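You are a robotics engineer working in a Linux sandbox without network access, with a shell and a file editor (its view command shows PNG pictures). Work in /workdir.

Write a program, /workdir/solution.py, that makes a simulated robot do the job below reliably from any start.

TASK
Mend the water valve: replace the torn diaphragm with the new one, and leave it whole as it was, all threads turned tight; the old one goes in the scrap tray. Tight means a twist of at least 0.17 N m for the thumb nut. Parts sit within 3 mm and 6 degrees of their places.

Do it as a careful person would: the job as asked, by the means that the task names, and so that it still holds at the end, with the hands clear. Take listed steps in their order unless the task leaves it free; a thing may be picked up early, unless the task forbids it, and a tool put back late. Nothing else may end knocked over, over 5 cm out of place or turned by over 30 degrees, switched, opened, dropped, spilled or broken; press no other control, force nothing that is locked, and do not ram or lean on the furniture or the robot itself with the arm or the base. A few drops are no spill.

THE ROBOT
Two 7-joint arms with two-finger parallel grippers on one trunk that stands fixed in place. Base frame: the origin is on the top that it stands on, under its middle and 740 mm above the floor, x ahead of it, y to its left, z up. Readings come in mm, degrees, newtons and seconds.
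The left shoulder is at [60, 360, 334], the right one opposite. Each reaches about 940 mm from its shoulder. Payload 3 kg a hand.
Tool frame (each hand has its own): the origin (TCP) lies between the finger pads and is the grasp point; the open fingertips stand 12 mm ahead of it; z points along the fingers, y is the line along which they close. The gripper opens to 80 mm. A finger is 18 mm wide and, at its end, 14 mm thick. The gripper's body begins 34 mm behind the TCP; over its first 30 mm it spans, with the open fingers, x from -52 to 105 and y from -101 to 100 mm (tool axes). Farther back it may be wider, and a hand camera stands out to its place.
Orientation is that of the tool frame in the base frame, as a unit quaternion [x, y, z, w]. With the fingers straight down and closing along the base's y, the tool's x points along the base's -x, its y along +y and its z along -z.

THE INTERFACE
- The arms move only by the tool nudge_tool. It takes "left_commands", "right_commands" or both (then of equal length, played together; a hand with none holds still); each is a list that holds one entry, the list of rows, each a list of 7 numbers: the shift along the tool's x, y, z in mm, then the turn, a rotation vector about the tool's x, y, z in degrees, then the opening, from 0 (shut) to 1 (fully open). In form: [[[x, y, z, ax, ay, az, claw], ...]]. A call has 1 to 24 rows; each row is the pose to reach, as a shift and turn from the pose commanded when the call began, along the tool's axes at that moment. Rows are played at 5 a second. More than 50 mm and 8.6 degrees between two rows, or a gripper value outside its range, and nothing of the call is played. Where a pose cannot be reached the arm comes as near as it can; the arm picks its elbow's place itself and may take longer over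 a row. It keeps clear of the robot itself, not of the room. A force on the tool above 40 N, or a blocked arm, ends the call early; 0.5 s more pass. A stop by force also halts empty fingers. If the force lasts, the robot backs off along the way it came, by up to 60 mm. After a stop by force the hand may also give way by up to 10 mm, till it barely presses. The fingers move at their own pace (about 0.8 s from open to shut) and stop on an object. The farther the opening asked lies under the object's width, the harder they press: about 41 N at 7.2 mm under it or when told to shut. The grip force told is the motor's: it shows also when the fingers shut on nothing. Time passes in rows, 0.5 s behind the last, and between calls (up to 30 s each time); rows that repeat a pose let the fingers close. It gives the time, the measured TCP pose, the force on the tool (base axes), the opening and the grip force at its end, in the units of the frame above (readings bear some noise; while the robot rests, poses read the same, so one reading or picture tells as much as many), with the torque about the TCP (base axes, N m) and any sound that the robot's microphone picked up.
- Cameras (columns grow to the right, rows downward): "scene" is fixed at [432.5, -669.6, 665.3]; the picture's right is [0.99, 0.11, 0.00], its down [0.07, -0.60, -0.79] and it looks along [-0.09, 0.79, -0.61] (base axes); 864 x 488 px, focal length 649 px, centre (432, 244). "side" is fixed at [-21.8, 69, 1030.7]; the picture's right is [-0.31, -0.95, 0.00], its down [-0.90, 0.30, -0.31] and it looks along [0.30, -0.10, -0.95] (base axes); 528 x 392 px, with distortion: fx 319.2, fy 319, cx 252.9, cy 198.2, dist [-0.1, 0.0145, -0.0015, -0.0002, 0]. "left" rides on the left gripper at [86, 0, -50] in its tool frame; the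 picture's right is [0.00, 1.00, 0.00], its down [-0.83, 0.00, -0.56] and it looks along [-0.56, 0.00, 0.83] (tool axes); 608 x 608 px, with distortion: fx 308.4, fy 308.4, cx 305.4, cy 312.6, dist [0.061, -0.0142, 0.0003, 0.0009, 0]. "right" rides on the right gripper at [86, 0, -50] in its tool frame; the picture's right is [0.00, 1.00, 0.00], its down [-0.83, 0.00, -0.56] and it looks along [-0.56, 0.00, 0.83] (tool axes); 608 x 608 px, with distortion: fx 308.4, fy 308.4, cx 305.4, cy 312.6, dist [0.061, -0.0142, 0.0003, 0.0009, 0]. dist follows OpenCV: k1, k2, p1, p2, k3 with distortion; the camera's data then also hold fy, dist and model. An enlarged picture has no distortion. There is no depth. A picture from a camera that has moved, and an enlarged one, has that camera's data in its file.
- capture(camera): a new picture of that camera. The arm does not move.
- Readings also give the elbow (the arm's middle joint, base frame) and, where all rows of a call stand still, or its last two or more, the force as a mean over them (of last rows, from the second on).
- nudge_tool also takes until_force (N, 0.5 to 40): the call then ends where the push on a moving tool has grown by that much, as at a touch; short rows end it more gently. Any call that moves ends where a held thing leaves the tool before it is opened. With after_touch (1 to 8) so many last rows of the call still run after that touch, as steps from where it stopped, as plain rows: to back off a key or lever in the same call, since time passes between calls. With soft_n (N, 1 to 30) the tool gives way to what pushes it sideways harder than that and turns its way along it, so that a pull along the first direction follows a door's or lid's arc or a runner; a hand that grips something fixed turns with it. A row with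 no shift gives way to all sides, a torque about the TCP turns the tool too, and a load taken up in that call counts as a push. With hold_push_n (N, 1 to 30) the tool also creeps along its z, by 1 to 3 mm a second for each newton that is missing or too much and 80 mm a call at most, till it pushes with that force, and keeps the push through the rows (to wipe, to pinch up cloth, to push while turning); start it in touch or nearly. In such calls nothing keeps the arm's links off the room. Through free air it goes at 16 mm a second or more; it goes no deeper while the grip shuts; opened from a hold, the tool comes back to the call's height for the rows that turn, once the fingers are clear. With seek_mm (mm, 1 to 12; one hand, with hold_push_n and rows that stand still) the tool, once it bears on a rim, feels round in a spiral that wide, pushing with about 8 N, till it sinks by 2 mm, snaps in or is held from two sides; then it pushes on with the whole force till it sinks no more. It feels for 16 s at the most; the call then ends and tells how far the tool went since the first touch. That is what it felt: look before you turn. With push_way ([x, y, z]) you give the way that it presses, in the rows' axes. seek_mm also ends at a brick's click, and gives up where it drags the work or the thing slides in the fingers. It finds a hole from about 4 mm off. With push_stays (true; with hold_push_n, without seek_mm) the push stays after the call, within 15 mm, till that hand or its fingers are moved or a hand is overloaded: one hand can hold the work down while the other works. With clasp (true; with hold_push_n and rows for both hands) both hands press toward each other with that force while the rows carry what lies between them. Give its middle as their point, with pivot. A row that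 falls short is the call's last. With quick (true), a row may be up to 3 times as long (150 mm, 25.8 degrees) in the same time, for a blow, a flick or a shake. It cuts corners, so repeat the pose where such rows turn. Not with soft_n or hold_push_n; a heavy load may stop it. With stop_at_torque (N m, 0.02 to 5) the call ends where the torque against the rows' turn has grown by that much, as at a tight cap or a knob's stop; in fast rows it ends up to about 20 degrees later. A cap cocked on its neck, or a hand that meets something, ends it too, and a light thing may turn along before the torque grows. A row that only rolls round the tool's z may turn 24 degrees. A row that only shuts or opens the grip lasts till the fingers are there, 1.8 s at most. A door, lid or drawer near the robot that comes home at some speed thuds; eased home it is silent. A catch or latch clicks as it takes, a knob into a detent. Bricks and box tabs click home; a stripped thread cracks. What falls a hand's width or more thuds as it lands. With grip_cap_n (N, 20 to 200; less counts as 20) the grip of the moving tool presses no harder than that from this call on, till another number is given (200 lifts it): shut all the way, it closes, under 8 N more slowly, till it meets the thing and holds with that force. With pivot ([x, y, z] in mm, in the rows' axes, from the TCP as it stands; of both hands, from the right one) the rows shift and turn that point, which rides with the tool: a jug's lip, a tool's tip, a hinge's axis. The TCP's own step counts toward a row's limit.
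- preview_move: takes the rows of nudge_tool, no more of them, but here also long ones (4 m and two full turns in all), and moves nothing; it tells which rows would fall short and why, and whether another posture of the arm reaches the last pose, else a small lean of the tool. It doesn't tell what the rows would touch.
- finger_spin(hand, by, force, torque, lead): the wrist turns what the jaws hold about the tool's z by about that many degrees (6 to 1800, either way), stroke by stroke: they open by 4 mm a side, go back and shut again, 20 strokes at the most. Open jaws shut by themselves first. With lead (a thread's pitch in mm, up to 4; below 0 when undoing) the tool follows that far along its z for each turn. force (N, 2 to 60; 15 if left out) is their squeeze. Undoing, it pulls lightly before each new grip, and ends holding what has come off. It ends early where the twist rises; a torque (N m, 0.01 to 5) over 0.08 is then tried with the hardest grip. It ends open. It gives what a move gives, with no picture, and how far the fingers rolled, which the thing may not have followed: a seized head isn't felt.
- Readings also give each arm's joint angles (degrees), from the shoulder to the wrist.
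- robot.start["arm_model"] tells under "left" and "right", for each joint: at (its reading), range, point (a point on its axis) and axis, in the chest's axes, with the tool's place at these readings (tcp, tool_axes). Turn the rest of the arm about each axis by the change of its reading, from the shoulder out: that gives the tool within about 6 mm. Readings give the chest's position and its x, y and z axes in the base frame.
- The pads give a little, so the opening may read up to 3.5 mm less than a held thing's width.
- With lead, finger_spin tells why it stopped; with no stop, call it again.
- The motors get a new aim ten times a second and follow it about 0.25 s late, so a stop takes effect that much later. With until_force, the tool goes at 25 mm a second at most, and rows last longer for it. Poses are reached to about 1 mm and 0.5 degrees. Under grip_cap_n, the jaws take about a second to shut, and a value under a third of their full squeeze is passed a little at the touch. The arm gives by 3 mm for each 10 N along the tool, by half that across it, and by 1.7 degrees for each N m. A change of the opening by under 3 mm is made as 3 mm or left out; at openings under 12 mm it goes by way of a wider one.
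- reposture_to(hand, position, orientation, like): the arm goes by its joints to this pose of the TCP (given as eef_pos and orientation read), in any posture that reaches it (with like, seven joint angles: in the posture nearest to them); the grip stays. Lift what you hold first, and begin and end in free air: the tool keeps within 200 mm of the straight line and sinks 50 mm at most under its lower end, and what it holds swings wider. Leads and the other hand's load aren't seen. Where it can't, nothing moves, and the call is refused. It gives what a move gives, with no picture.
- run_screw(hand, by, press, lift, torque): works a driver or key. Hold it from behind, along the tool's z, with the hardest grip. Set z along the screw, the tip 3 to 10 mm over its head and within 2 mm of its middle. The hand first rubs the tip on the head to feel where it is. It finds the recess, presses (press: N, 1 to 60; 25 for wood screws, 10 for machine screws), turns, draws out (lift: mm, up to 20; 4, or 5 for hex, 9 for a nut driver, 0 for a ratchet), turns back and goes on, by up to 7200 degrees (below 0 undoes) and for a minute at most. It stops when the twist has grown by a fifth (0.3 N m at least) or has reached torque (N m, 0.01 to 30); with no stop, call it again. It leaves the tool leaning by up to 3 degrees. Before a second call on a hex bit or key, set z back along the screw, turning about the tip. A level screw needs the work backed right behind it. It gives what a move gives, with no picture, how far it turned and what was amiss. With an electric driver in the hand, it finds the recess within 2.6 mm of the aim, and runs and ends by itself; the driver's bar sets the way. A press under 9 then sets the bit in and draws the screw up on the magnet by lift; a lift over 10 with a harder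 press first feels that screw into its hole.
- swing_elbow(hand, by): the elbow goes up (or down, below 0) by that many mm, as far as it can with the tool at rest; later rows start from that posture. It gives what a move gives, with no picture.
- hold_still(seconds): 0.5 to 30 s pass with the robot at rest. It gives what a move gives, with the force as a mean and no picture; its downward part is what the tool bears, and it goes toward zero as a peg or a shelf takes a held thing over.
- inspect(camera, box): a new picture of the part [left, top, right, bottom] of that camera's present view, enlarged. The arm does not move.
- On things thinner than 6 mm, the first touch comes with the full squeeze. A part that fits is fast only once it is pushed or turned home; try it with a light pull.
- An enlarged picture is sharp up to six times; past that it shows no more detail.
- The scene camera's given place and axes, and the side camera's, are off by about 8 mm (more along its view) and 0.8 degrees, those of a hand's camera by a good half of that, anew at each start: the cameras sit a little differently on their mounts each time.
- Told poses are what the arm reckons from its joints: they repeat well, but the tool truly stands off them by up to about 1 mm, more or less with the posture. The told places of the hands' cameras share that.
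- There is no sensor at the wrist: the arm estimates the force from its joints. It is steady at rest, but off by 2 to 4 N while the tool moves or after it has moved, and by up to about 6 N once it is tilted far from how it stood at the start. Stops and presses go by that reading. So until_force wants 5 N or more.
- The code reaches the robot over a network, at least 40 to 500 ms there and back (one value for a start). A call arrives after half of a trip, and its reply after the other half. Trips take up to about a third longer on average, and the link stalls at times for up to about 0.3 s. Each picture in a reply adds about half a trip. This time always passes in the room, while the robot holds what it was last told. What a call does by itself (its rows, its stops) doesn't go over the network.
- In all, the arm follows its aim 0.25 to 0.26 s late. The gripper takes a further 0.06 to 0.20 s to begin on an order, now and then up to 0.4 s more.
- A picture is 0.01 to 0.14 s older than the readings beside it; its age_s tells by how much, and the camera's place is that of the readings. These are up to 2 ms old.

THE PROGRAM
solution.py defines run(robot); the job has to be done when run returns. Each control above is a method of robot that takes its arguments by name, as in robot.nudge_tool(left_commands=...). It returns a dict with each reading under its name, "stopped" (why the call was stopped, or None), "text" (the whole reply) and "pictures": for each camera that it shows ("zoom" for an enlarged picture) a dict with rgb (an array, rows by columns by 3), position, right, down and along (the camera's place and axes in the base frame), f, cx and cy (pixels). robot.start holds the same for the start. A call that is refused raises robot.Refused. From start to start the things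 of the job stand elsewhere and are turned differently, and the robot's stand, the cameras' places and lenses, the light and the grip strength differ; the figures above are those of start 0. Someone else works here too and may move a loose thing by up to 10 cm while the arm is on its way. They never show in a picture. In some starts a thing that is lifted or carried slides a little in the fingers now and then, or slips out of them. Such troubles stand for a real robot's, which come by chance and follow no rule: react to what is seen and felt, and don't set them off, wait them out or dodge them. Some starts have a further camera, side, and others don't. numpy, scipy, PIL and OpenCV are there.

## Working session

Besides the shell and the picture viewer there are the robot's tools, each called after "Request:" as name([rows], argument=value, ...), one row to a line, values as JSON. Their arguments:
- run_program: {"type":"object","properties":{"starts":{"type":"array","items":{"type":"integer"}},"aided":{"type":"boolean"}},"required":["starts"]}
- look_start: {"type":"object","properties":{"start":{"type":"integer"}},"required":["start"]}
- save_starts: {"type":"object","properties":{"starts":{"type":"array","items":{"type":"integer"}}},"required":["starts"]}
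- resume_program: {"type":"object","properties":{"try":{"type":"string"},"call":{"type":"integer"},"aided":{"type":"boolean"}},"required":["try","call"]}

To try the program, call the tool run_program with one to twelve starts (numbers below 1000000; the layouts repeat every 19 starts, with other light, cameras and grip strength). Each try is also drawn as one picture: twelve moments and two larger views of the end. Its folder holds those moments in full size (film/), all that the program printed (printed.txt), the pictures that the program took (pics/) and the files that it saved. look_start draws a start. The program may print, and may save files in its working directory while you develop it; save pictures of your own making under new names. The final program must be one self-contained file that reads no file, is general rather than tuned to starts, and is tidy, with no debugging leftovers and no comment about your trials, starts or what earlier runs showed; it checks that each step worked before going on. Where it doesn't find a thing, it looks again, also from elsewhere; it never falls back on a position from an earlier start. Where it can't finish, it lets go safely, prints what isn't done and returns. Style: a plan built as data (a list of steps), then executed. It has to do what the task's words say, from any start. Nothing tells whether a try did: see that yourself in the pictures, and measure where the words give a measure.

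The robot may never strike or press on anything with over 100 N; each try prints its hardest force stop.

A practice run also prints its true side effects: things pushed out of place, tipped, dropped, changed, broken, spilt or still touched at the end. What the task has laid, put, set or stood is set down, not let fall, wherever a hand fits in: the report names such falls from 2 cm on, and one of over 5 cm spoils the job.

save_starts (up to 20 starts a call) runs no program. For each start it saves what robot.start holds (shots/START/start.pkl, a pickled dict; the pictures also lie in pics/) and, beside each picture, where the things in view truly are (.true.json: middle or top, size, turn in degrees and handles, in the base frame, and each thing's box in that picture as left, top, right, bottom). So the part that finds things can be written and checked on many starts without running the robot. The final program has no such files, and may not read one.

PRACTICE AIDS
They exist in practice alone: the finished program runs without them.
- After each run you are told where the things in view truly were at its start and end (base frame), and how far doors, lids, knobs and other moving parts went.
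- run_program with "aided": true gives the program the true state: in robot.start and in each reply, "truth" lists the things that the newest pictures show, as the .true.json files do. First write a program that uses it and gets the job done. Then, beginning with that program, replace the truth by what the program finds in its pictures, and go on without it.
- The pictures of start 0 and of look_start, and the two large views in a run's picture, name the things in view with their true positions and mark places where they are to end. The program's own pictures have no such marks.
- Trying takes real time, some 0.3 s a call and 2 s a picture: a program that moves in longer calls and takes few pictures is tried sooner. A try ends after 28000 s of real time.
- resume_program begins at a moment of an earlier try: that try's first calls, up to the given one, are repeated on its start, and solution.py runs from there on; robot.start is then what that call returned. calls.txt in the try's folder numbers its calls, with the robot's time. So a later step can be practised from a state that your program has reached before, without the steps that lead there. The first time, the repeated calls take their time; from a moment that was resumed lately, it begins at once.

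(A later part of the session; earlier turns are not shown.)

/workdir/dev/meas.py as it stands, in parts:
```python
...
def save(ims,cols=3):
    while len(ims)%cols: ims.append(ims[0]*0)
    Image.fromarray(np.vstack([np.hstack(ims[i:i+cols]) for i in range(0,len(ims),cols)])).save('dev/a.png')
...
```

```bash
cd /workdir && sed -n 1460,1710p solution.py
```

```text
        self.let_go()
        if tilt_of(part.pose) < part.tipping:
            part.pose = raised(grounded(part.pose), floor)
        self.check(part)

    def set_aside(self, part, goal=None):
        self.pick(part)
        self.look(part)
        goal = self.body.centre if goal is None else goal
        choices = (choice for rest in self.rests(part) for spot in self.free_spots(part, goal)
                   for choice in self.ways_down(part, spot, rest) if self.can_right(part, choice.tool @ self.arm.grip))
        choice = self.approach(part, choices)
        if choice is None:
            part.sure = False
            self.free_fingers()
            raise Setback(f"there is no free place for the {part.name}")
        self.set_down(part, choice.tool)
        if not part.standing:
            raise Setback(f"the {part.name} does not stand upright yet")

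    def tray_spots(self):
        """The middle of the tray's floor, then poses that lean toward the middle of the table to give the arm room."""
        way = unit((WORK_CENTRE - self.tray.centre) * (1, 1, 0))
        return [moved(self.tray.pose, TRAY_FLOOR * UP + share * (8 * way + 9 * UP), share * 18 * np.cross(UP, way))
                for share in (0, 0.5, 1)]

    def scrap(self, part):
        tray = self.tray
        self.locate(tray)
        self.pick(part, tray.centre)
        self.look(part)
        choice = self.approach(part, (choice for spot in self.tray_spots() for rest in reversed(self.rests(part))
                                      for choice in self.ways_down(part, spot, rest)))
        if choice is None:
            self.set_aside(part, tray.centre)
            raise Setback(f"the {part.name} has to be gripped anew")
        expected = tray.centre
        tray.sure = self.look(tray)
        if not tray.sure:
            raise Setback(f"the {tray.name} is not where it was")
        tool = moved(choice.tool, tray.centre - expected)
        self.arm.follow([raised(tool, DROP - 10)], 10)
        self.set_down(part, tool, TRAY_FLOOR)
        if not self.in_tray(part):
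            raise Setback(f"the {part.name} is not in the {tray.name}")

    def in_tray(self, part):
        return (np.abs(apply(inverse(self.tray.pose), part.centre)) < (35, 25, 25)).all()

    # ------------------------------------------------------------ fitting parts

    def line_up(self, part, mate):
        """Brings the held part to just over its place, or over the mate that it goes onto, if it can be seen."""
        for _ in range(3):
            self.look(self.valve)
            if not self.look(part):
                return False
            shift = apply(self.offset(mate), 2 * mate.middle) * (1, 1, 0) if mate else np.zeros(3)
            spin = 0 if part.keyed else yaw_of(self.offset(part))
            goal = self.body.pose @ pose(part.seat + shift + (part.lead_in + 3) * UP, spin * UP)
            miss = length(goal[:3, 3] - part.pose[:3, 3])
            self.arm.settle(goal @ inverse(self.arm.grip))
            if miss < 1.2:
                break
        return True

    def lower_home(self, part, mate):
        """Lowers the held part into its place, feeling round if it does not go. Tells whether it went."""
        arm = self.arm
        for attempt in range(4):
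            if not self.line_up(part, mate):
                break
            over, down = arm.pose, -self.body.pose[:3, 2]
            arm.feel(moved(over, (part.lead_in + 6 - part.thread) * down))
            if self.offset(part)[2, 3] > part.thread + 1.5:
                arm.press(down, seek=attempt)
            if self.offset(part)[2, 3] < part.thread + 1.5:
                return True
            arm.settle(over, 5)
        return False

    def review(self, part, *under):
        """Looks at the uppermost part in the open valve, on which something may have fallen."""
        self.use(self.best_arm(self.body.centre))
        self.travel(hand_down(self.body.pose[:3, 3] + 80 * UP, self.arm.easy_yaw(self.body.centre)))
        self.check(part)
        if not part.seated:
            self.fit(part, *under)
        self.disturbed = False

    def fit(self, part, *under):
        """Puts a part in its place, on the parts that must lie under it (the uppermost first)."""
        if self.arm.load is not part:
            self.locate(part)
            if part.seated:
                return
            if not part.standing:
                self.set_aside(part)
            if under and self.disturbed:
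                self.review(*under)
        self.pick(part, self.body.centre)
        arm = self.arm
        tools = (self.landing(part) @ pose(turn=yaw * UP) @ inverse(arm.grip) for yaw in part.free_yaws)
        choices = [Choice(raised(tool, part.lead_in - part.thread + 13), tool, arm.width)
                   for tool in sorted(tools, key=self.awkwardness) if tilt_of(tool) > 148]
        if not (self.approach(part, choices) and self.lower_home(part, under[0] if under else None)):
            self.set_aside(part)
            raise Setback(f"the {part.name} has to be gripped anew")
        self.let_go()
        part.seated = True
        self.check(part)
        if not part.seated:
            raise Setback(f"the {part.name} does not sit in its place")

    # ------------------------------------------------------------ the thumb nuts

    def turn_nut(self, nut, way, travel):
        """Turns a nut down (way 1) or up (way -1) stroke by stroke, and ends with the fingers open round it.

        Going down, the fingers squeeze so gently that they slide round the nut once it is home.
        """
        arm, width = self.arm, nut.hold[1]
        arm.open_to(width + SLACK, gently=way > 0)
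        for _ in range(int(max(travel, 0) / FEED + 1.7)):
            sink = min(way * FEED, max(0, self.offset(nut)[2, 3]))
            arm.wind(-way * STROKE / 2, width + SLACK)
            if way > 0:
                arm.open_to(width - 9, gently=True)
            if arm.roll(way * STROKE, width - 9, sink):
                break
            nut.pose = nut.pose @ pose(-sink * UP)
        arm.open_to(width + SLACK)

    def unscrew(self, nut):
        self.locate(nut)
        if not nut.seated:
            return
        width = self.enclose(nut)
        arm = self.arm
        self.turn_nut(nut, -1, nut.thread - self.offset(nut)[2, 3])
        nut.pose = raised(nut.pose, nut.thread - self.offset(nut)[2, 3])
        arm.feel(raised(arm.pose, nut.pose[2, 3] + nut.hold[0] - arm.pose[2, 3]), force=10)
        self.grip(nut, width)
        low = arm.pose
        stuck = arm.feel(raised(low, 7), force=8)
        self.look(self.valve)
        self.look(nut)
        if stuck or self.offset(nut)[2, 3] < nut.thread + 2.5:
            arm.feel(low)
            self.let_go()
            nut.seated = True
            raise Setback(f"the {nut.name} is still on its thread")

    def tighten(self, nut):
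        self.locate(nut)
        if not nut.seated:
            self.fit(nut)
        self.enclose(nut)
        self.turn_nut(nut, 1, 1.25 * self.offset(nut)[2, 3])
        self.arm.wind(0, self.arm.opening)
        tight = any(self.arm.meets_twist(TIGHT) for _ in range(3))
        self.back_off()
        self.check(nut)
        if not (tight and self.in_place(nut)):
            raise Setback(f"the {nut.name} is not tight yet")

    # ------------------------------------------------------------ the last look

    def check_scrap(self, part):
        self.use(self.best_arm(self.tray.centre))
        place = self.tray.centre * (1, 1, 0)
        next(self.lookouts(place, 120, self.arm.easy_yaw(place) + span(90, 45)), None)
        self.tray.sure = self.look(self.tray)
        self.check(part)
        self.locate(self.tray)
        if not self.in_tray(part):
            self.scrap(part)


PLAN = [
    (Job.clear_hands,),
    (Job.find_valve,),
    (Job.calibrate, "left"),
    (Job.calibrate, "right"),
    (Job.survey, "leaflet", "scrap tray", "new diaphragm"),
    (Job.unscrew, "first nut"),
    (Job.set_aside, "first nut"),
    (Job.unscrew, "second nut"),
    (Job.set_aside, "second nut"),
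    (Job.set_aside, "cover"),
    (Job.set_aside, "push plate"),
    (Job.scrap, "torn diaphragm"),
    (Job.fit, "new diaphragm"),
    (Job.fit, "push plate", "new diaphragm"),
    (Job.fit, "cover", "push plate", "new diaphragm"),
    (Job.fit, "first nut"),
    (Job.tighten, "first nut"),
    (Job.fit, "second nut"),
    (Job.tighten, "second nut"),
    (Job.tighten, "first nut"),
    (Job.check_scrap, "torn diaphragm"),
    (Job.withdraw,),
]
ATTEMPTS = 15


def describe(step):
    return " ".join([step[0].__name__.replace("_", " "), *step[1:2]])


def take_step(job, step):
    named = {item.name: item for item in [*job.things, *job.arms.values()]}
    job.tried.clear()
    for _ in range(ATTEMPTS):
        try:
            if job.arm and not job.arm.load:
                job.free_fingers()
            return step[0](job, *(named[name] for name in step[1:]))
        except Setback as setback:
            print(f"{describe(step)}: {setback}")
            job.disturbed = True
    raise Failure("too many setbacks")


def give_up(job, robot):
    """Sets down what is held and takes the hands away, as far as that can be done."""
    load = job.arm and job.arm.load
    for step in ([(Job.set_aside, load.name)] if load else []) + [(Job.free_fingers,), (Job.withdraw,)]:
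        try:
            take_step(job, step)
        except (Failure, robot.Refused) as failure:
            print(f"{describe(step)}: {failure}")


def run(robot):
    job = Job(robot)
    for index, step in enumerate(PLAN):
        try:
            take_step(job, step)
        except (Failure, robot.Refused) as failure:
            print(f"Stopped: {failure}. Not done: {'; '.join(map(describe, PLAN[index:]))}.")
            give_up(job, robot)
            return
    print("The valve is mended.")
```

```bash
cd /workdir && python -m pyflakes solution.py 2>&1 | head; awk 'length>120' solution.py | wc -l; awk 'length>120{print FILENAME": "FNR": "length}' solution.py; grep -n "open(\|pickle\|truth\|imwrite\|print(" solution.py
```

```text
python3.13: No module named pyflakes
10
solution.py: 549: 124
solution.py: 707: 121
solution.py: 708: 125
solution.py: 752: 131
solution.py: 753: 128
solution.py: 1097: 121
solution.py: 1125: 125
solution.py: 1167: 125
solution.py: 1416: 122
solution.py: 1422: 121
1679:            print(f"{describe(step)}: {setback}")
1691:            print(f"{describe(step)}: {failure}")
1700:            print(f"Stopped: {failure}. Not done: {'; '.join(map(describe, PLAN[index:]))}.")
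1703:    print("The valve is mended.")
```

Request:
run_program(starts=[213,214,215,216,217,218,219,220,221,222,223,224])

```text
start 213: the program ran to its end; ended at 1100 s after 523 calls; force stops 0; side effects: none; picture: runs/027_start213/film.png
truly, at the start (base frame, mm): new diaphragm middle [289.0, 294.0, 8.0], turned -56.0 degrees; push plate middle [280.0, 99.0, 70.0], turned -90.0 degrees; valve cover middle [280.0, 99.0, 65.0], turned -90.0 degrees; thumb nut middle [280.0, 151.0, 67.0], turned -90.0 degrees; thumb nut middle [280.0, 47.0, 66.0], turned -90.0 degrees; cal scrap top [168.0, -157.0, 4.0], turned -89.0 degrees; leaflet middle [507.0, 222.0, 133.0], turned -93.0 degrees; water valve body middle [280.0, 100.0, 35.0], turned -90.0 degrees
truly, at the end (base frame, mm): new diaphragm middle [280.0, 99.0, 50.0], turned -57.0 degrees; push plate middle [281.0, 99.0, 70.0], turned -90.0 degrees; valve cover middle [280.0, 99.0, 65.0], turned -90.0 degrees; thumb nut middle [280.0, 151.0, 67.0], turned -102.0 degrees; thumb nut middle [280.0, 47.0, 66.0], turned -118.0 degrees; torn diaphragm middle [169.0, -157.0, 12.0], turned -89.0 degrees; cal scrap top [168.0, -157.0, 4.0], turned -89.0 degrees
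The valve is mended.

start 214: the program ran to its end; ended at 1259 s after 526 calls; force stops 0; side effects: none; picture: runs/027_start214/film.png
truly, at the start (base frame, mm): new diaphragm middle [135.0, 194.0, 8.0], turned -103.0 degrees; valve cover middle [230.0, 49.0, 65.0], turned -90.0 degrees; thumb nut middle [230.0, 101.0, 67.0], turned -90.0 degrees; thumb nut middle [230.0, -3.0, 66.0], turned -90.0 degrees; cal scrap top [321.0, -196.0, 4.0], turned -117.0 degrees; leaflet middle [406.0, 162.0, 133.0], turned -89.0 degrees; scrap tray middle [321.0, -196.0, 11.0], turned -117.0 degrees
truly, at the end (base frame, mm): new diaphragm middle [230.0, 49.0, 50.0], turned -59.0 degrees; push plate middle [230.0, 48.0, 70.0], turned 90.0 degrees; valve cover middle [230.0, 48.0, 65.0], turned -90.0 degrees; thumb nut middle [230.0, 101.0, 67.0], turned -123.0 degrees; thumb nut middle [230.0, -3.0, 66.0], turned -115.0 degrees; torn diaphragm middle [323.0, -196.0, 12.0], turned -87.0 degrees; cal scrap top [322.0, -197.0, 4.0], turned -117.0 degrees
The valve is mended.

start 215: the program ran to its end; ended at 997 s after 489 calls; force stops 0; side effects: none; picture: runs/027_start215/film.png
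truly, at the start (base frame, mm): new diaphragm middle [377.0, 75.0, 8.0], turned 13.0 degrees; push plate middle [280.0, -101.0, 70.0], turned -90.0 degrees; valve cover middle [280.0, -101.0, 65.0], turned -90.0 degrees; thumb nut middle [280.0, -49.0, 67.0], turned -90.0 degrees; thumb nut middle [280.0, -153.0, 66.0], turned -90.0 degrees; cal scrap top [347.0, -333.0, 4.0], turned -87.0 degrees; leaflet middle [627.0, -137.0, 133.0], turned -92.0 degrees; scrap tray middle [347.0, -333.0, 11.0], turned -87.0 degrees; water valve body middle [280.0, -100.0, 35.0], turned -90.0 degrees
truly, at the end (base frame, mm): new diaphragm middle [280.0, -101.0, 50.0], turned -165.0 degrees; push plate middle [280.0, -101.0, 70.0], turned -90.0 degrees; valve cover middle [280.0, -101.0, 65.0], turned -90.0 degrees; thumb nut middle [280.0, -49.0, 67.0], turned -19.0 degrees; thumb nut middle [280.0, -153.0, 66.0], turned 84.0 degrees; torn diaphragm middle [348.0, -333.0, 12.0], turned -86.0 degrees; cal scrap top [347.0, -333.0, 4.0], turned -87.0 degrees
The valve is mended.

start 216: the program ran to its end; ended at 995 s after 518 calls; force stops 0; side effects: none; picture: runs/027_start216/film.png
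truly, at the start (base frame, mm): new diaphragm middle [375.0, 160.0, 8.0], turned -87.0 degrees; push plate middle [280.0, -51.0, 70.0], turned -90.0 degrees; valve cover middle [280.0, -51.0, 65.0], turned -90.0 degrees; thumb nut middle [280.0, 1.0, 67.0], turned -90.0 degrees; thumb nut middle [280.0, -103.0, 66.0], turned -90.0 degrees; cal scrap top [250.0, -309.0, 4.0], turned -91.0 degrees; leaflet middle [563.0, -42.0, 133.0], turned -100.0 degrees; scrap tray middle [250.0, -309.0, 11.0], turned -91.0 degrees
truly, at the end (base frame, mm): new diaphragm middle [279.0, -51.0, 50.0], turned -88.0 degrees; push plate middle [279.0, -52.0, 70.0], turned -90.0 degrees; valve cover middle [280.0, -52.0, 65.0], turned -91.0 degrees; thumb nut middle [280.0, 1.0, 67.0], turned 168.0 degrees; thumb nut middle [280.0, -103.0, 66.0], turned 85.0 degrees; torn diaphragm middle [253.0, -309.0, 12.0], turned -89.0 degrees; cal scrap top [250.0, -310.0, 4.0], turned -91.0 degrees
The valve is mended.

start 217: the program ran to its end; ended at 1139 s after 502 calls; force stops 0; side effects: none; picture: runs/027_start217/film.png
truly, at the start (base frame, mm): new diaphragm middle [327.0, 279.0, 8.0], turned -45.0 degrees; push plate middle [280.0, 99.0, 70.0], turned -90.0 degrees; valve cover middle [280.0, 99.0, 65.0], turned -90.0 degrees; thumb nut middle [280.0, 151.0, 67.0], turned -90.0 degrees; thumb nut middle [280.0, 47.0, 66.0], turned -90.0 degrees; cal scrap top [182.0, -178.0, 4.0], turned -115.0 degrees; leaflet middle [603.0, 23.0, 133.0], turned -96.0 degrees; water valve body middle [280.0, 100.0, 35.0], turned -90.0 degrees
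truly, at the end (base frame, mm): new diaphragm middle [280.0, 99.0, 50.0], turned -46.0 degrees; push plate middle [280.0, 98.0, 70.0], turned -81.0 degrees; valve cover middle [280.0, 99.0, 65.0], turned -91.0 degrees; thumb nut middle [280.0, 150.0, 67.0], turned -127.0 degrees; thumb nut middle [280.0, 47.0, 66.0], turned -128.0 degrees; torn diaphragm middle [182.0, -178.0, 12.0], turned -84.0 degrees; cal scrap top [182.0, -178.0, 4.0], turned -115.0 degrees
The valve is mended.

start 218: the program ran to its end; ended at 1248 s after 555 calls; force stops 0; side effects: none; picture: runs/027_start218/film.png
truly, at the start (base frame, mm): new diaphragm middle [114.0, 102.0, 8.0], turned 137.0 degrees; push plate middle [280.0, -1.0, 70.0], turned -90.0 degrees; valve cover middle [280.0, -1.0, 65.0], turned -90.0 degrees; thumb nut middle [280.0, 51.0, 67.0], turned -90.0 degrees; thumb nut middle [280.0, -53.0, 66.0], turned -90.0 degrees; cal scrap top [180.0, -189.0, 4.0], turned -112.0 degrees; leaflet middle [541.0, 8.0, 133.0], turned -77.0 degrees; water valve body middle [280.0, 0.0, 35.0], turned -90.0 degrees
truly, at the end (base frame, mm): new diaphragm middle [280.0, 2.0, 50.0], turned -44.0 degrees; push plate middle [280.0, 2.0, 70.0], turned -90.0 degrees; valve cover middle [280.0, 2.0, 65.0], turned -91.0 degrees; thumb nut middle [280.0, 53.0, 66.0], turned -121.0 degrees; thumb nut middle [280.0, -51.0, 67.0], turned 177.0 degrees; torn diaphragm middle [181.0, -189.0, 12.0], turned -82.0 degrees; cal scrap top [180.0, -189.0, 4.0], turned -112.0 degrees
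fit first nut: the first nut is not where it was
The valve is mended.

start 219: the program ran to its end; ended at 1090 s after 528 calls; force stops 0; side effects: none; picture: runs/027_start219/film.png
truly, at the start (base frame, mm): new diaphragm middle [70.0, 139.0, 8.0], turned 53.0 degrees; valve cover middle [280.0, -1.0, 65.0], turned -90.0 degrees; thumb nut middle [280.0, 51.0, 67.0], turned -90.0 degrees; thumb nut middle [280.0, -53.0, 66.0], turned -90.0 degrees; cal scrap top [243.0, -272.0, 4.0], turned -105.0 degrees; leaflet middle [543.0, 30.0, 133.0], turned -107.0 degrees
truly, at the end (base frame, mm): new diaphragm middle [280.0, -2.0, 50.0], turned -142.0 degrees; push plate middle [281.0, -3.0, 70.0], turned -90.0 degrees; valve cover middle [281.0, -2.0, 65.0], turned -90.0 degrees; thumb nut middle [280.0, 50.0, 67.0], turned -113.0 degrees; thumb nut middle [280.0, -54.0, 66.0], turned 81.0 degrees; torn diaphragm middle [244.0, -274.0, 12.0], turned -89.0 degrees; cal scrap top [243.0, -273.0, 4.0], turned -105.0 degrees
The valve is mended.

start 220: the program ran to its end; ended at 1009 s after 528 calls; force stops 0; side effects: none; picture: runs/027_start220/film.png
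truly, at the start (base frame, mm): new diaphragm middle [85.0, 126.0, 8.0], turned 40.0 degrees; push plate middle [230.0, 49.0, 70.0], turned -90.0 degrees; valve cover middle [230.0, 49.0, 65.0], turned -90.0 degrees; thumb nut middle [230.0, 101.0, 67.0], turned -90.0 degrees; thumb nut middle [230.0, -3.0, 66.0], turned -90.0 degrees; cal scrap top [257.0, -247.0, 4.0], turned -61.0 degrees; leaflet middle [558.0, 6.0, 133.0], turned -82.0 degrees; water valve body middle [230.0, 50.0, 35.0], turned -90.0 degrees; scrap tray middle [257.0, -247.0, 11.0], turned -61.0 degrees
truly, at the end (base frame, mm): new diaphragm middle [231.0, 49.0, 50.0], turned -160.0 degrees; push plate middle [231.0, 48.0, 70.0], turned -90.0 degrees; valve cover middle [231.0, 48.0, 65.0], turned -90.0 degrees; thumb nut middle [230.0, 101.0, 67.0], turned -48.0 degrees; thumb nut middle [230.0, -3.0, 66.0], turned -99.0 degrees; torn diaphragm middle [256.0, -248.0, 12.0], turned -91.0 degrees; cal scrap top [257.0, -247.0, 4.0], turned -61.0 degrees
The valve is mended.

start 221: the program ran to its end; ended at 1045 s after 539 calls; force stops 0; side effects: none; picture: runs/027_start221/film.png
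truly, at the start (base frame, mm): new diaphragm middle [304.0, 180.0, 8.0], turned 120.0 degrees; push plate middle [280.0, -51.0, 70.0], turned -90.0 degrees; valve cover middle [280.0, -51.0, 65.0], turned -90.0 degrees; thumb nut middle [280.0, 1.0, 67.0], turned -90.0 degrees; thumb nut middle [280.0, -103.0, 66.0], turned -90.0 degrees; cal scrap top [213.0, -289.0, 4.0], turned -104.0 degrees; leaflet middle [516.0, -167.0, 133.0], turned -109.0 degrees; scrap tray middle [213.0, -289.0, 11.0], turned -104.0 degrees; water valve body middle [280.0, -50.0, 35.0], turned -90.0 degrees
truly, at the end (base frame, mm): new diaphragm middle [280.0, -48.0, 50.0], turned 120.0 degrees; push plate middle [281.0, -47.0, 69.0], turned -91.0 degrees; valve cover middle [280.0, -48.0, 65.0], turned -91.0 degrees; thumb nut middle [280.0, 3.0, 66.0], turned 171.0 degrees; thumb nut middle [280.0, -101.0, 67.0], turned 95.0 degrees; torn diaphragm middle [215.0, -285.0, 12.0], turned -89.0 degrees; cal scrap top [213.0, -290.0, 4.0], turned -104.0 degrees
The valve is mended.

start 222: the program ran to its end; ended at 995 s after 515 calls; force stops 0; side effects: none; picture: runs/027_start222/film.png
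truly, at the start (base frame, mm): new diaphragm middle [136.0, -42.0, 8.0], turned -135.0 degrees; valve cover middle [280.0, -51.0, 65.0], turned -90.0 degrees; thumb nut middle [280.0, 1.0, 67.0], turned -90.0 degrees; thumb nut middle [280.0, -103.0, 66.0], turned -90.0 degrees; cal scrap top [324.0, -292.0, 4.0], turned -62.0 degrees; leaflet middle [540.0, 50.0, 133.0], turned -94.0 degrees; scrap tray middle [324.0, -292.0, 11.0], turned -62.0 degrees; water valve body middle [280.0, -50.0, 35.0], turned -90.0 degrees
truly, at the end (base frame, mm): new diaphragm middle [280.0, -49.0, 50.0], turned 29.0 degrees; push plate middle [280.0, -49.0, 70.0], turned -90.0 degrees; valve cover middle [281.0, -48.0, 65.0], turned -90.0 degrees; thumb nut middle [280.0, 3.0, 66.0], turned 171.0 degrees; thumb nut middle [280.0, -101.0, 67.0], turned 98.0 degrees; torn diaphragm middle [325.0, -293.0, 12.0], turned -85.0 degrees; cal scrap top [324.0, -293.0, 4.0], turned -62.0 degrees
The valve is mended.

start 223: the program ran to its end; ended at 1338 s after 696 calls; force stops 0; side effects: none; picture: runs/027_start223/film.png
truly, at the start (base frame, mm): new diaphragm middle [282.0, 280.0, 8.0], turned -30.0 degrees; push plate middle [280.0, -1.0, 70.0], turned -90.0 degrees; valve cover middle [280.0, -1.0, 65.0], turned -90.0 degrees; thumb nut middle [280.0, 51.0, 67.0], turned -90.0 degrees; thumb nut middle [280.0, -53.0, 66.0], turned -90.0 degrees; cal scrap top [262.0, -253.0, 4.0], turned -67.0 degrees; leaflet middle [551.0, -55.0, 133.0], turned -102.0 degrees; scrap tray middle [262.0, -253.0, 11.0], turned -67.0 degrees; water valve body middle [280.0, 0.0, 35.0], turned -90.0 degrees
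truly, at the end (base frame, mm): new diaphragm middle [280.0, -2.0, 50.0], turned -31.0 degrees; push plate middle [280.0, -3.0, 69.0], turned -91.0 degrees; valve cover middle [280.0, -2.0, 65.0], turned -90.0 degrees; thumb nut middle [280.0, 50.0, 67.0], turned 41.0 degrees; thumb nut middle [280.0, -54.0, 66.0], turned 77.0 degrees; torn diaphragm middle [263.0, -255.0, 12.0], turned -96.0 degrees; cal scrap top [263.0, -254.0, 4.0], turned -67.0 degrees
scrap torn diaphragm: the scrap tray is not where it was
fit second nut: the second nut is not where it was
The valve is mended.

start 224: the program ran to its end; ended at 1017 s after 521 calls; force stops 0; side effects: none; picture: runs/027_start224/film.png
truly, at the start (base frame, mm): new diaphragm middle [359.0, 115.0, 8.0], turned 126.0 degrees; valve cover middle [280.0, -51.0, 65.0], turned -90.0 degrees; thumb nut middle [280.0, 1.0, 67.0], turned -90.0 degrees; thumb nut middle [280.0, -103.0, 66.0], turned -90.0 degrees; cal scrap top [332.0, -261.0, 4.0], turned -77.0 degrees; leaflet middle [554.0, -113.0, 133.0], turned -85.0 degrees; scrap tray middle [332.0, -261.0, 11.0], turned -77.0 degrees
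truly, at the end (base frame, mm): new diaphragm middle [279.0, -50.0, 50.0], turned -54.0 degrees; push plate middle [280.0, -51.0, 70.0], turned -91.0 degrees; valve cover middle [280.0, -50.0, 65.0], turned -90.0 degrees; thumb nut middle [280.0, 1.0, 67.0], turned 168.0 degrees; thumb nut middle [280.0, -103.0, 66.0], turned 87.0 degrees; torn diaphragm middle [332.0, -261.0, 12.0], turned -93.0 degrees; cal scrap top [332.0, -261.0, 4.0], turned -77.0 degrees
The valve is mended.
```

View /workdir/runs/027_start223/film.png

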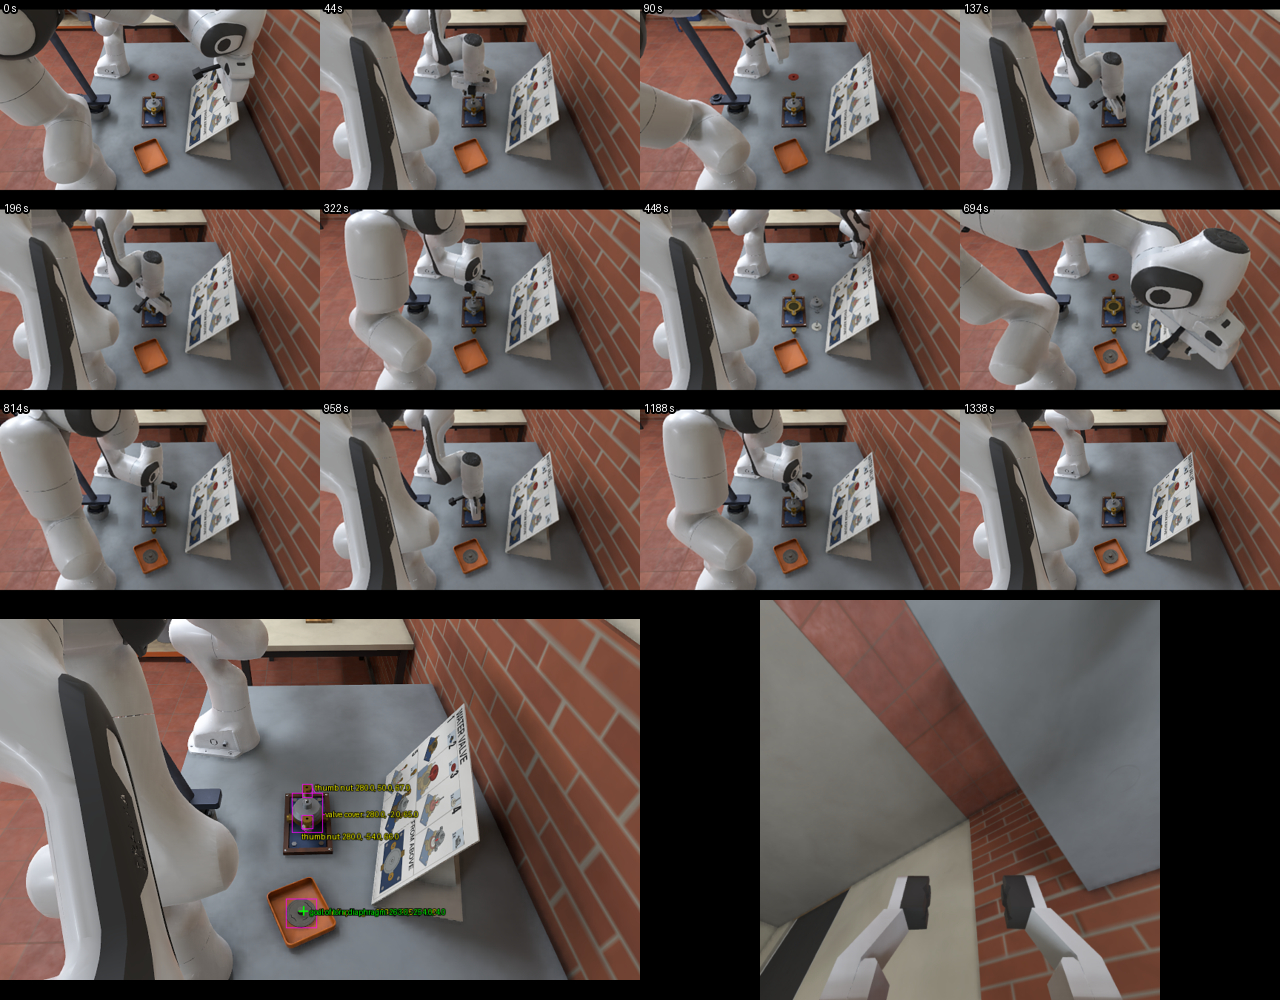

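```bash
cd /workdir; ls runs/027_start223 runs/027_start223/film; ls runs/027_start223/pics | wc -l; head -c 1500 runs/027_start223/calls.txt; echo; grep -c . runs/027_start223/calls.txt; grep -h finger_spin runs/027_start2*/calls.txt | cut -c1-260 | head -50; ls pics | head -40
```

```text
runs/027_start223:
calls.txt
film
film.png
pics
printed.txt
solution.py

runs/027_start223/film:
00_0s.png
01_44s.png
02_90s.png
03_137s.png
04_196s.png
05_322s.png
06_448s.png
07_694s.png
08_814s.png
09_958s.png
10_1188s.png
11_1338s.png
288
1 1.2 s nudge_tool
2 3.4 s reposture_to
3 6.3 s reposture_to
4 7.1 s nudge_tool
5 9.4 s reposture_to
6 12.3 s reposture_to
7 15.2 s reposture_to
8 17.9 s reposture_to
9 18.1 s preview_move
10 22.7 s nudge_tool
11 22.8 s capture
12 31.3 s preview_move
13 31.6 s preview_move
14 36.0 s nudge_tool
15 38.0 s nudge_tool
16 38.1 s inspect
17 41.1 s nudge_tool
18 41.2 s inspect
19 44.1 s nudge_tool
20 44.2 s inspect
21 46.9 s nudge_tool
22 47.1 s inspect
23 49.4 s nudge_tool
24 49.5 s inspect
25 52.4 s nudge_tool
26 52.6 s preview_move
27 55.4 s nudge_tool
28 57.8 s reposture_to
29 60.8 s reposture_to
30 63.7 s reposture_to
31 66.3 s reposture_to
32 66.5 s preview_move
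33 69.3 s nudge_tool
34 71.4 s nudge_tool
35 71.5 s capture
36 71.7 s inspect
37 74.5 s nudge_tool
38 74.6 s inspect
39 77.4 s nudge_tool
40 77.5 s inspect
41 80.3 s nudge_tool
42 80.4 s inspect
43 82.7 s nudge_tool
44 82.8 s inspect
45 85.7 s nudge_tool
46 85.9 s preview_move
47 90.2 s nudge_tool
48 90.3 s capture
49 90.5 s preview_move
50 92.9 s nudge_tool
51 93.0 s capture
52 100.1 s preview_move
53 104.9 s nudge_tool
54 107.6 s reposture_to
55 110.5 s reposture_to
56 113.4 s reposture_to
57 116.1 s reposture_to
58 116.4 s preview_move
59 119.8 s nudge_tool
60 119.9 s inspect
61 120.8 s inspect
62 122.5 s nudge_tool
63 123.3 s nudge_tool
64 127.9 s nudge_tool
65 128.7 s nudge_tool
66 129.6 s nudge_tool
67 130.4 s nudge_tool
68 131.2 s nudge_tool
69 132.0 s nudge_tool
70 133.4 s nudge_tool
71 136.6 s nudge_tool
72 13
696
390 820.5 s finger_spin
484 1016.9 s finger_spin
506 1063.4 s finger_spin
398 946.9 s finger_spin
490 1169.6 s finger_spin
514 1234.8 s finger_spin
368 750.3 s finger_spin
454 929.3 s finger_spin
476 974.4 s finger_spin
391 744.9 s finger_spin
478 923.8 s finger_spin
502 977.3 s finger_spin
380 844.0 s finger_spin
464 1034.4 s finger_spin
484 1085.1 s finger_spin
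485 1098.5 s finger_spin
426 961.3 s finger_spin
516 1161.1 s finger_spin
543 1225.8 s finger_spin
399 822.3 s finger_spin
489 1010.8 s finger_spin
516 1069.7 s finger_spin
396 747.9 s finger_spin
486 928.2 s finger_spin
511 976.0 s finger_spin
412 780.4 s finger_spin
501 965.5 s finger_spin
527 1026.7 s finger_spin
385 740.6 s finger_spin
476 921.1 s finger_spin
503 975.9 s finger_spin
535 1010.8 s finger_spin
657 1262.4 s finger_spin
684 1319.2 s finger_spin
393 755.5 s finger_spin
482 940.2 s finger_spin
509 997.8 s finger_spin
```

```bash
cd /workdir && sed -n 215,330p runs/027_start223/calls.txt | tr '\n' ';' ; echo; ls runs/027_start223/pics | grep png | tr '\n' ' '
```

```text
215 440.9 s preview_move;216 446.3 s nudge_tool;217 448.1 s nudge_tool;218 448.2 s inspect;219 449.0 s preview_move;220 453.0 s nudge_tool;221 453.1 s inspect;222 453.4 s preview_move;223 458.2 s nudge_tool;224 458.3 s inspect;225 458.5 s preview_move;226 462.6 s nudge_tool;227 462.7 s inspect;228 465.8 s preview_move;229 468.6 s nudge_tool;230 468.7 s inspect;231 469.0 s preview_move;232 473.4 s nudge_tool;233 473.5 s inspect;234 473.7 s preview_move;235 478.1 s nudge_tool;236 478.3 s inspect;237 481.4 s preview_move;238 483.6 s nudge_tool;239 483.7 s inspect;240 483.9 s preview_move;241 488.3 s nudge_tool;242 488.5 s inspect;243 488.7 s preview_move;244 493.1 s nudge_tool;245 493.2 s inspect;246 496.2 s preview_move;247 500.2 s nudge_tool;248 500.3 s inspect;249 500.6 s preview_move;250 505.4 s nudge_tool;251 505.5 s inspect;252 507.8 s preview_move;253 511.6 s nudge_tool;254 511.7 s inspect;255 512.0 s preview_move;256 516.6 s nudge_tool;257 516.7 s inspect;258 517.0 s preview_move;259 520.8 s nudge_tool;260 520.9 s inspect;261 524.2 s preview_move;262 528.1 s nudge_tool;263 528.2 s inspect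;264 528.5 s preview_move;265 532.9 s nudge_tool;266 533.0 s inspect;267 533.3 s preview_move;268 537.9 s nudge_tool;269 538.0 s inspect;270 541.2 s preview_move;271 543.6 s nudge_tool;272 543.8 s inspect;273 544.1 s preview_move;274 548.5 s nudge_tool;275 548.6 s inspect;276 548.9 s preview_move;277 553.4 s nudge_tool;278 553.5 s inspect;279 556.7 s preview_move;280 558.5 s nudge_tool;281 558.6 s inspect;282 559.0 s preview_move;283 563.4 s nudge_tool;284 563.7 s inspect;285 564.0 s preview_move;286 568.4 s nudge_tool;287 568.6 s inspect;288 571.4 s preview_move;289 575.2 s nudge_tool;290 575.4 s inspect;291 575.6 s preview_move;292 580.1 s nudge_tool;293 580.2 s inspect;294 582.6 s preview_move;295 587.2 s nudge_tool;296 587.3 s inspect;297 587.6 s preview_move;298 591.4 s nudge_tool;299 591.5 s inspect;300 591.8 s preview_move;301 595.8 s nudge_tool;302 595.9 s inspect;303 599.5 s preview_move;304 604.9 s nudge_tool;305 605.0 s inspect;306 605.3 s preview_move;307 609.7 s nudge_tool;308 609.8 s inspect;309 610.1 s preview_move;310 614.7 s nudge_tool;311 614.8 s inspect;312 618.0 s preview_move;313 622.5 s nudge_tool;314 622.6 s inspect;315 622.8 s preview_move;316 627.6 s nudge_tool;317 627.8 s inspect;318 628.0 s preview_move;319 633.2 s nudge_tool;320 633.4 s inspect;321 636.6 s preview_move;322 642.0 s nudge_tool;323 642.8 s nudge_tool;324 642.9 s inspect;325 643.3 s preview_move;326 648.7 s nudge_tool;327 653.3 s nudge_tool;328 653.4 s inspect;329 653.7 s preview_move;330 658.7 s nudge_tool;
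000_left.png 000_right.png 000_scene.png 000_side.png 014_left.png 021_zoom.png 023_zoom.png 026_zoom.png 028_zoom.png 031_zoom.png 046_right.png 047_zoom.png 049_zoom.png 052_zoom.png 054_zoom.png 057_zoom.png 062_right.png 065_right.png 078_zoom.png 079_zoom.png 120_zoom.png 121_zoom.png 122_zoom.png 130_zoom.png 141_zoom.png 142_zoom.png 175_zoom.png 176_zoom.png 177_zoom.png 184_zoom.png 189_zoom.png 190_zoom.png 200_zoom.png 207_zoom.png 211_zoom.png 212_zoom.png 223_zoom.png 231_zoom.png 241_zoom.png 242_zoom.png 251_zoom.png 253_zoom.png 258_zoom.png 261_zoom.png 264_zoom.png 267_zoom.png 270_zoom.png 274_zoom.png 277_zoom.png 280_zoom.png 283_zoom.png 286_zoom.png 290_zoom.png 293_zoom.png 296_zoom.png 299_zoom.png 302_zoom.png 306_zoom.png 309_zoom.png 312_zoom.png 315_zoom.png 318_zoom.png 321_zoom.png 325_zoom.png 328_zoom.png 331_zoom.png 334_zoom.png 337_zoom.png 341_zoom.png 344_zoom.png 347_zoom.png 350_zoom.png 353_zoom.png 356_zoom.png 360_zoom.png 363_zoom.png 366_zoom.png 370_zoom.png 374_zoom.png 378_zoom.png 379_zoom.png 383_zoom.png 388_zoom.png 399_zoom.png 407_zoom.png 411_zoom.png 412_zoom.png 417_zoom.png 418_zoom.png 427_zoom.png 428_zoom.png 432_zoom.png 433_zoom.png 437_zoom.png 451_zoom.png 452_zoom.png 454_zoom.png 455_zoom.png 463_zoom.png 464_zoom.png 468_zoom.png 480_zoom.png 481_zoom.png 487_zoom.png 488_zoom.png 493_zoom.png 494_zoom.png 500_zoom.png 501_zoom.png 510_zoom.png 519_zoom.png 520_zoom.png 525_zoom.png 526_zoom.png 534_zoom.png 535_zoom.png 539_zoom.png 540_zoom.png 592_zoom.png 593_zoom.png 602_zoom.png 606_zoom.png 609_zoom.png 612_zoom.png 616_zoom.png 627_zoom.png 633_zoom.png 639_zoom.png 648_zoom.png 649_zoom.png 654_zoom.png 655_zoom.png 662_zoom.png 663_zoom.png 669_zoom.png 670_zoom.png 718_zoom.png 719_zoom.png 728_zoom.png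 729_zoom.png 745_zoom.png 746_zoom.png 750_zoom.png 751_zoom.png 
```

```bash
cd /workdir && cat > /tmp/sheet.py <<'E'
import sys
from PIL import Image, ImageDraw
d=sys.argv[1]; out=sys.argv[2]; names=sys.argv[3:]
S=380; cols=4; rows=(len(names)+cols-1)//cols
im=Image.new('RGB',(S*cols,S*rows))
import glob
for i,n in enumerate(names):
    f=glob.glob(f'{d}/pics/{n}_*.png')[0]
    p=Image.open(f).convert('RGB').resize((S,S)); ImageDraw.Draw(p).text((4,4),n,fill=(255,255,0)); im.paste(p,(i%cols*S,i//cols*S))
im.save(out)
E
python /tmp/sheet.py runs/027_start223 pics/s223_a.png 062 065 251 253 258 261 264 267 270 274 277 280; sed -n 195,220p runs/027_start223/calls.txt | tr '\n' ';'
```

```text
195 409.2 s nudge_tool;196 412.5 s reposture_to;197 415.4 s reposture_to;198 418.3 s reposture_to;199 421.0 s reposture_to;200 421.2 s preview_move;201 424.9 s nudge_tool;202 425.0 s inspect;203 425.5 s inspect;204 427.0 s nudge_tool;205 428.1 s nudge_tool;206 432.9 s nudge_tool;207 433.7 s nudge_tool;208 434.5 s nudge_tool;209 435.3 s nudge_tool;210 436.1 s nudge_tool;211 437.1 s nudge_tool;212 437.3 s inspect;213 440.0 s nudge_tool;214 440.1 s inspect;215 440.9 s preview_move;216 446.3 s nudge_tool;217 448.1 s nudge_tool;218 448.2 s inspect;219 449.0 s preview_move;220 453.0 s nudge_tool;
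```

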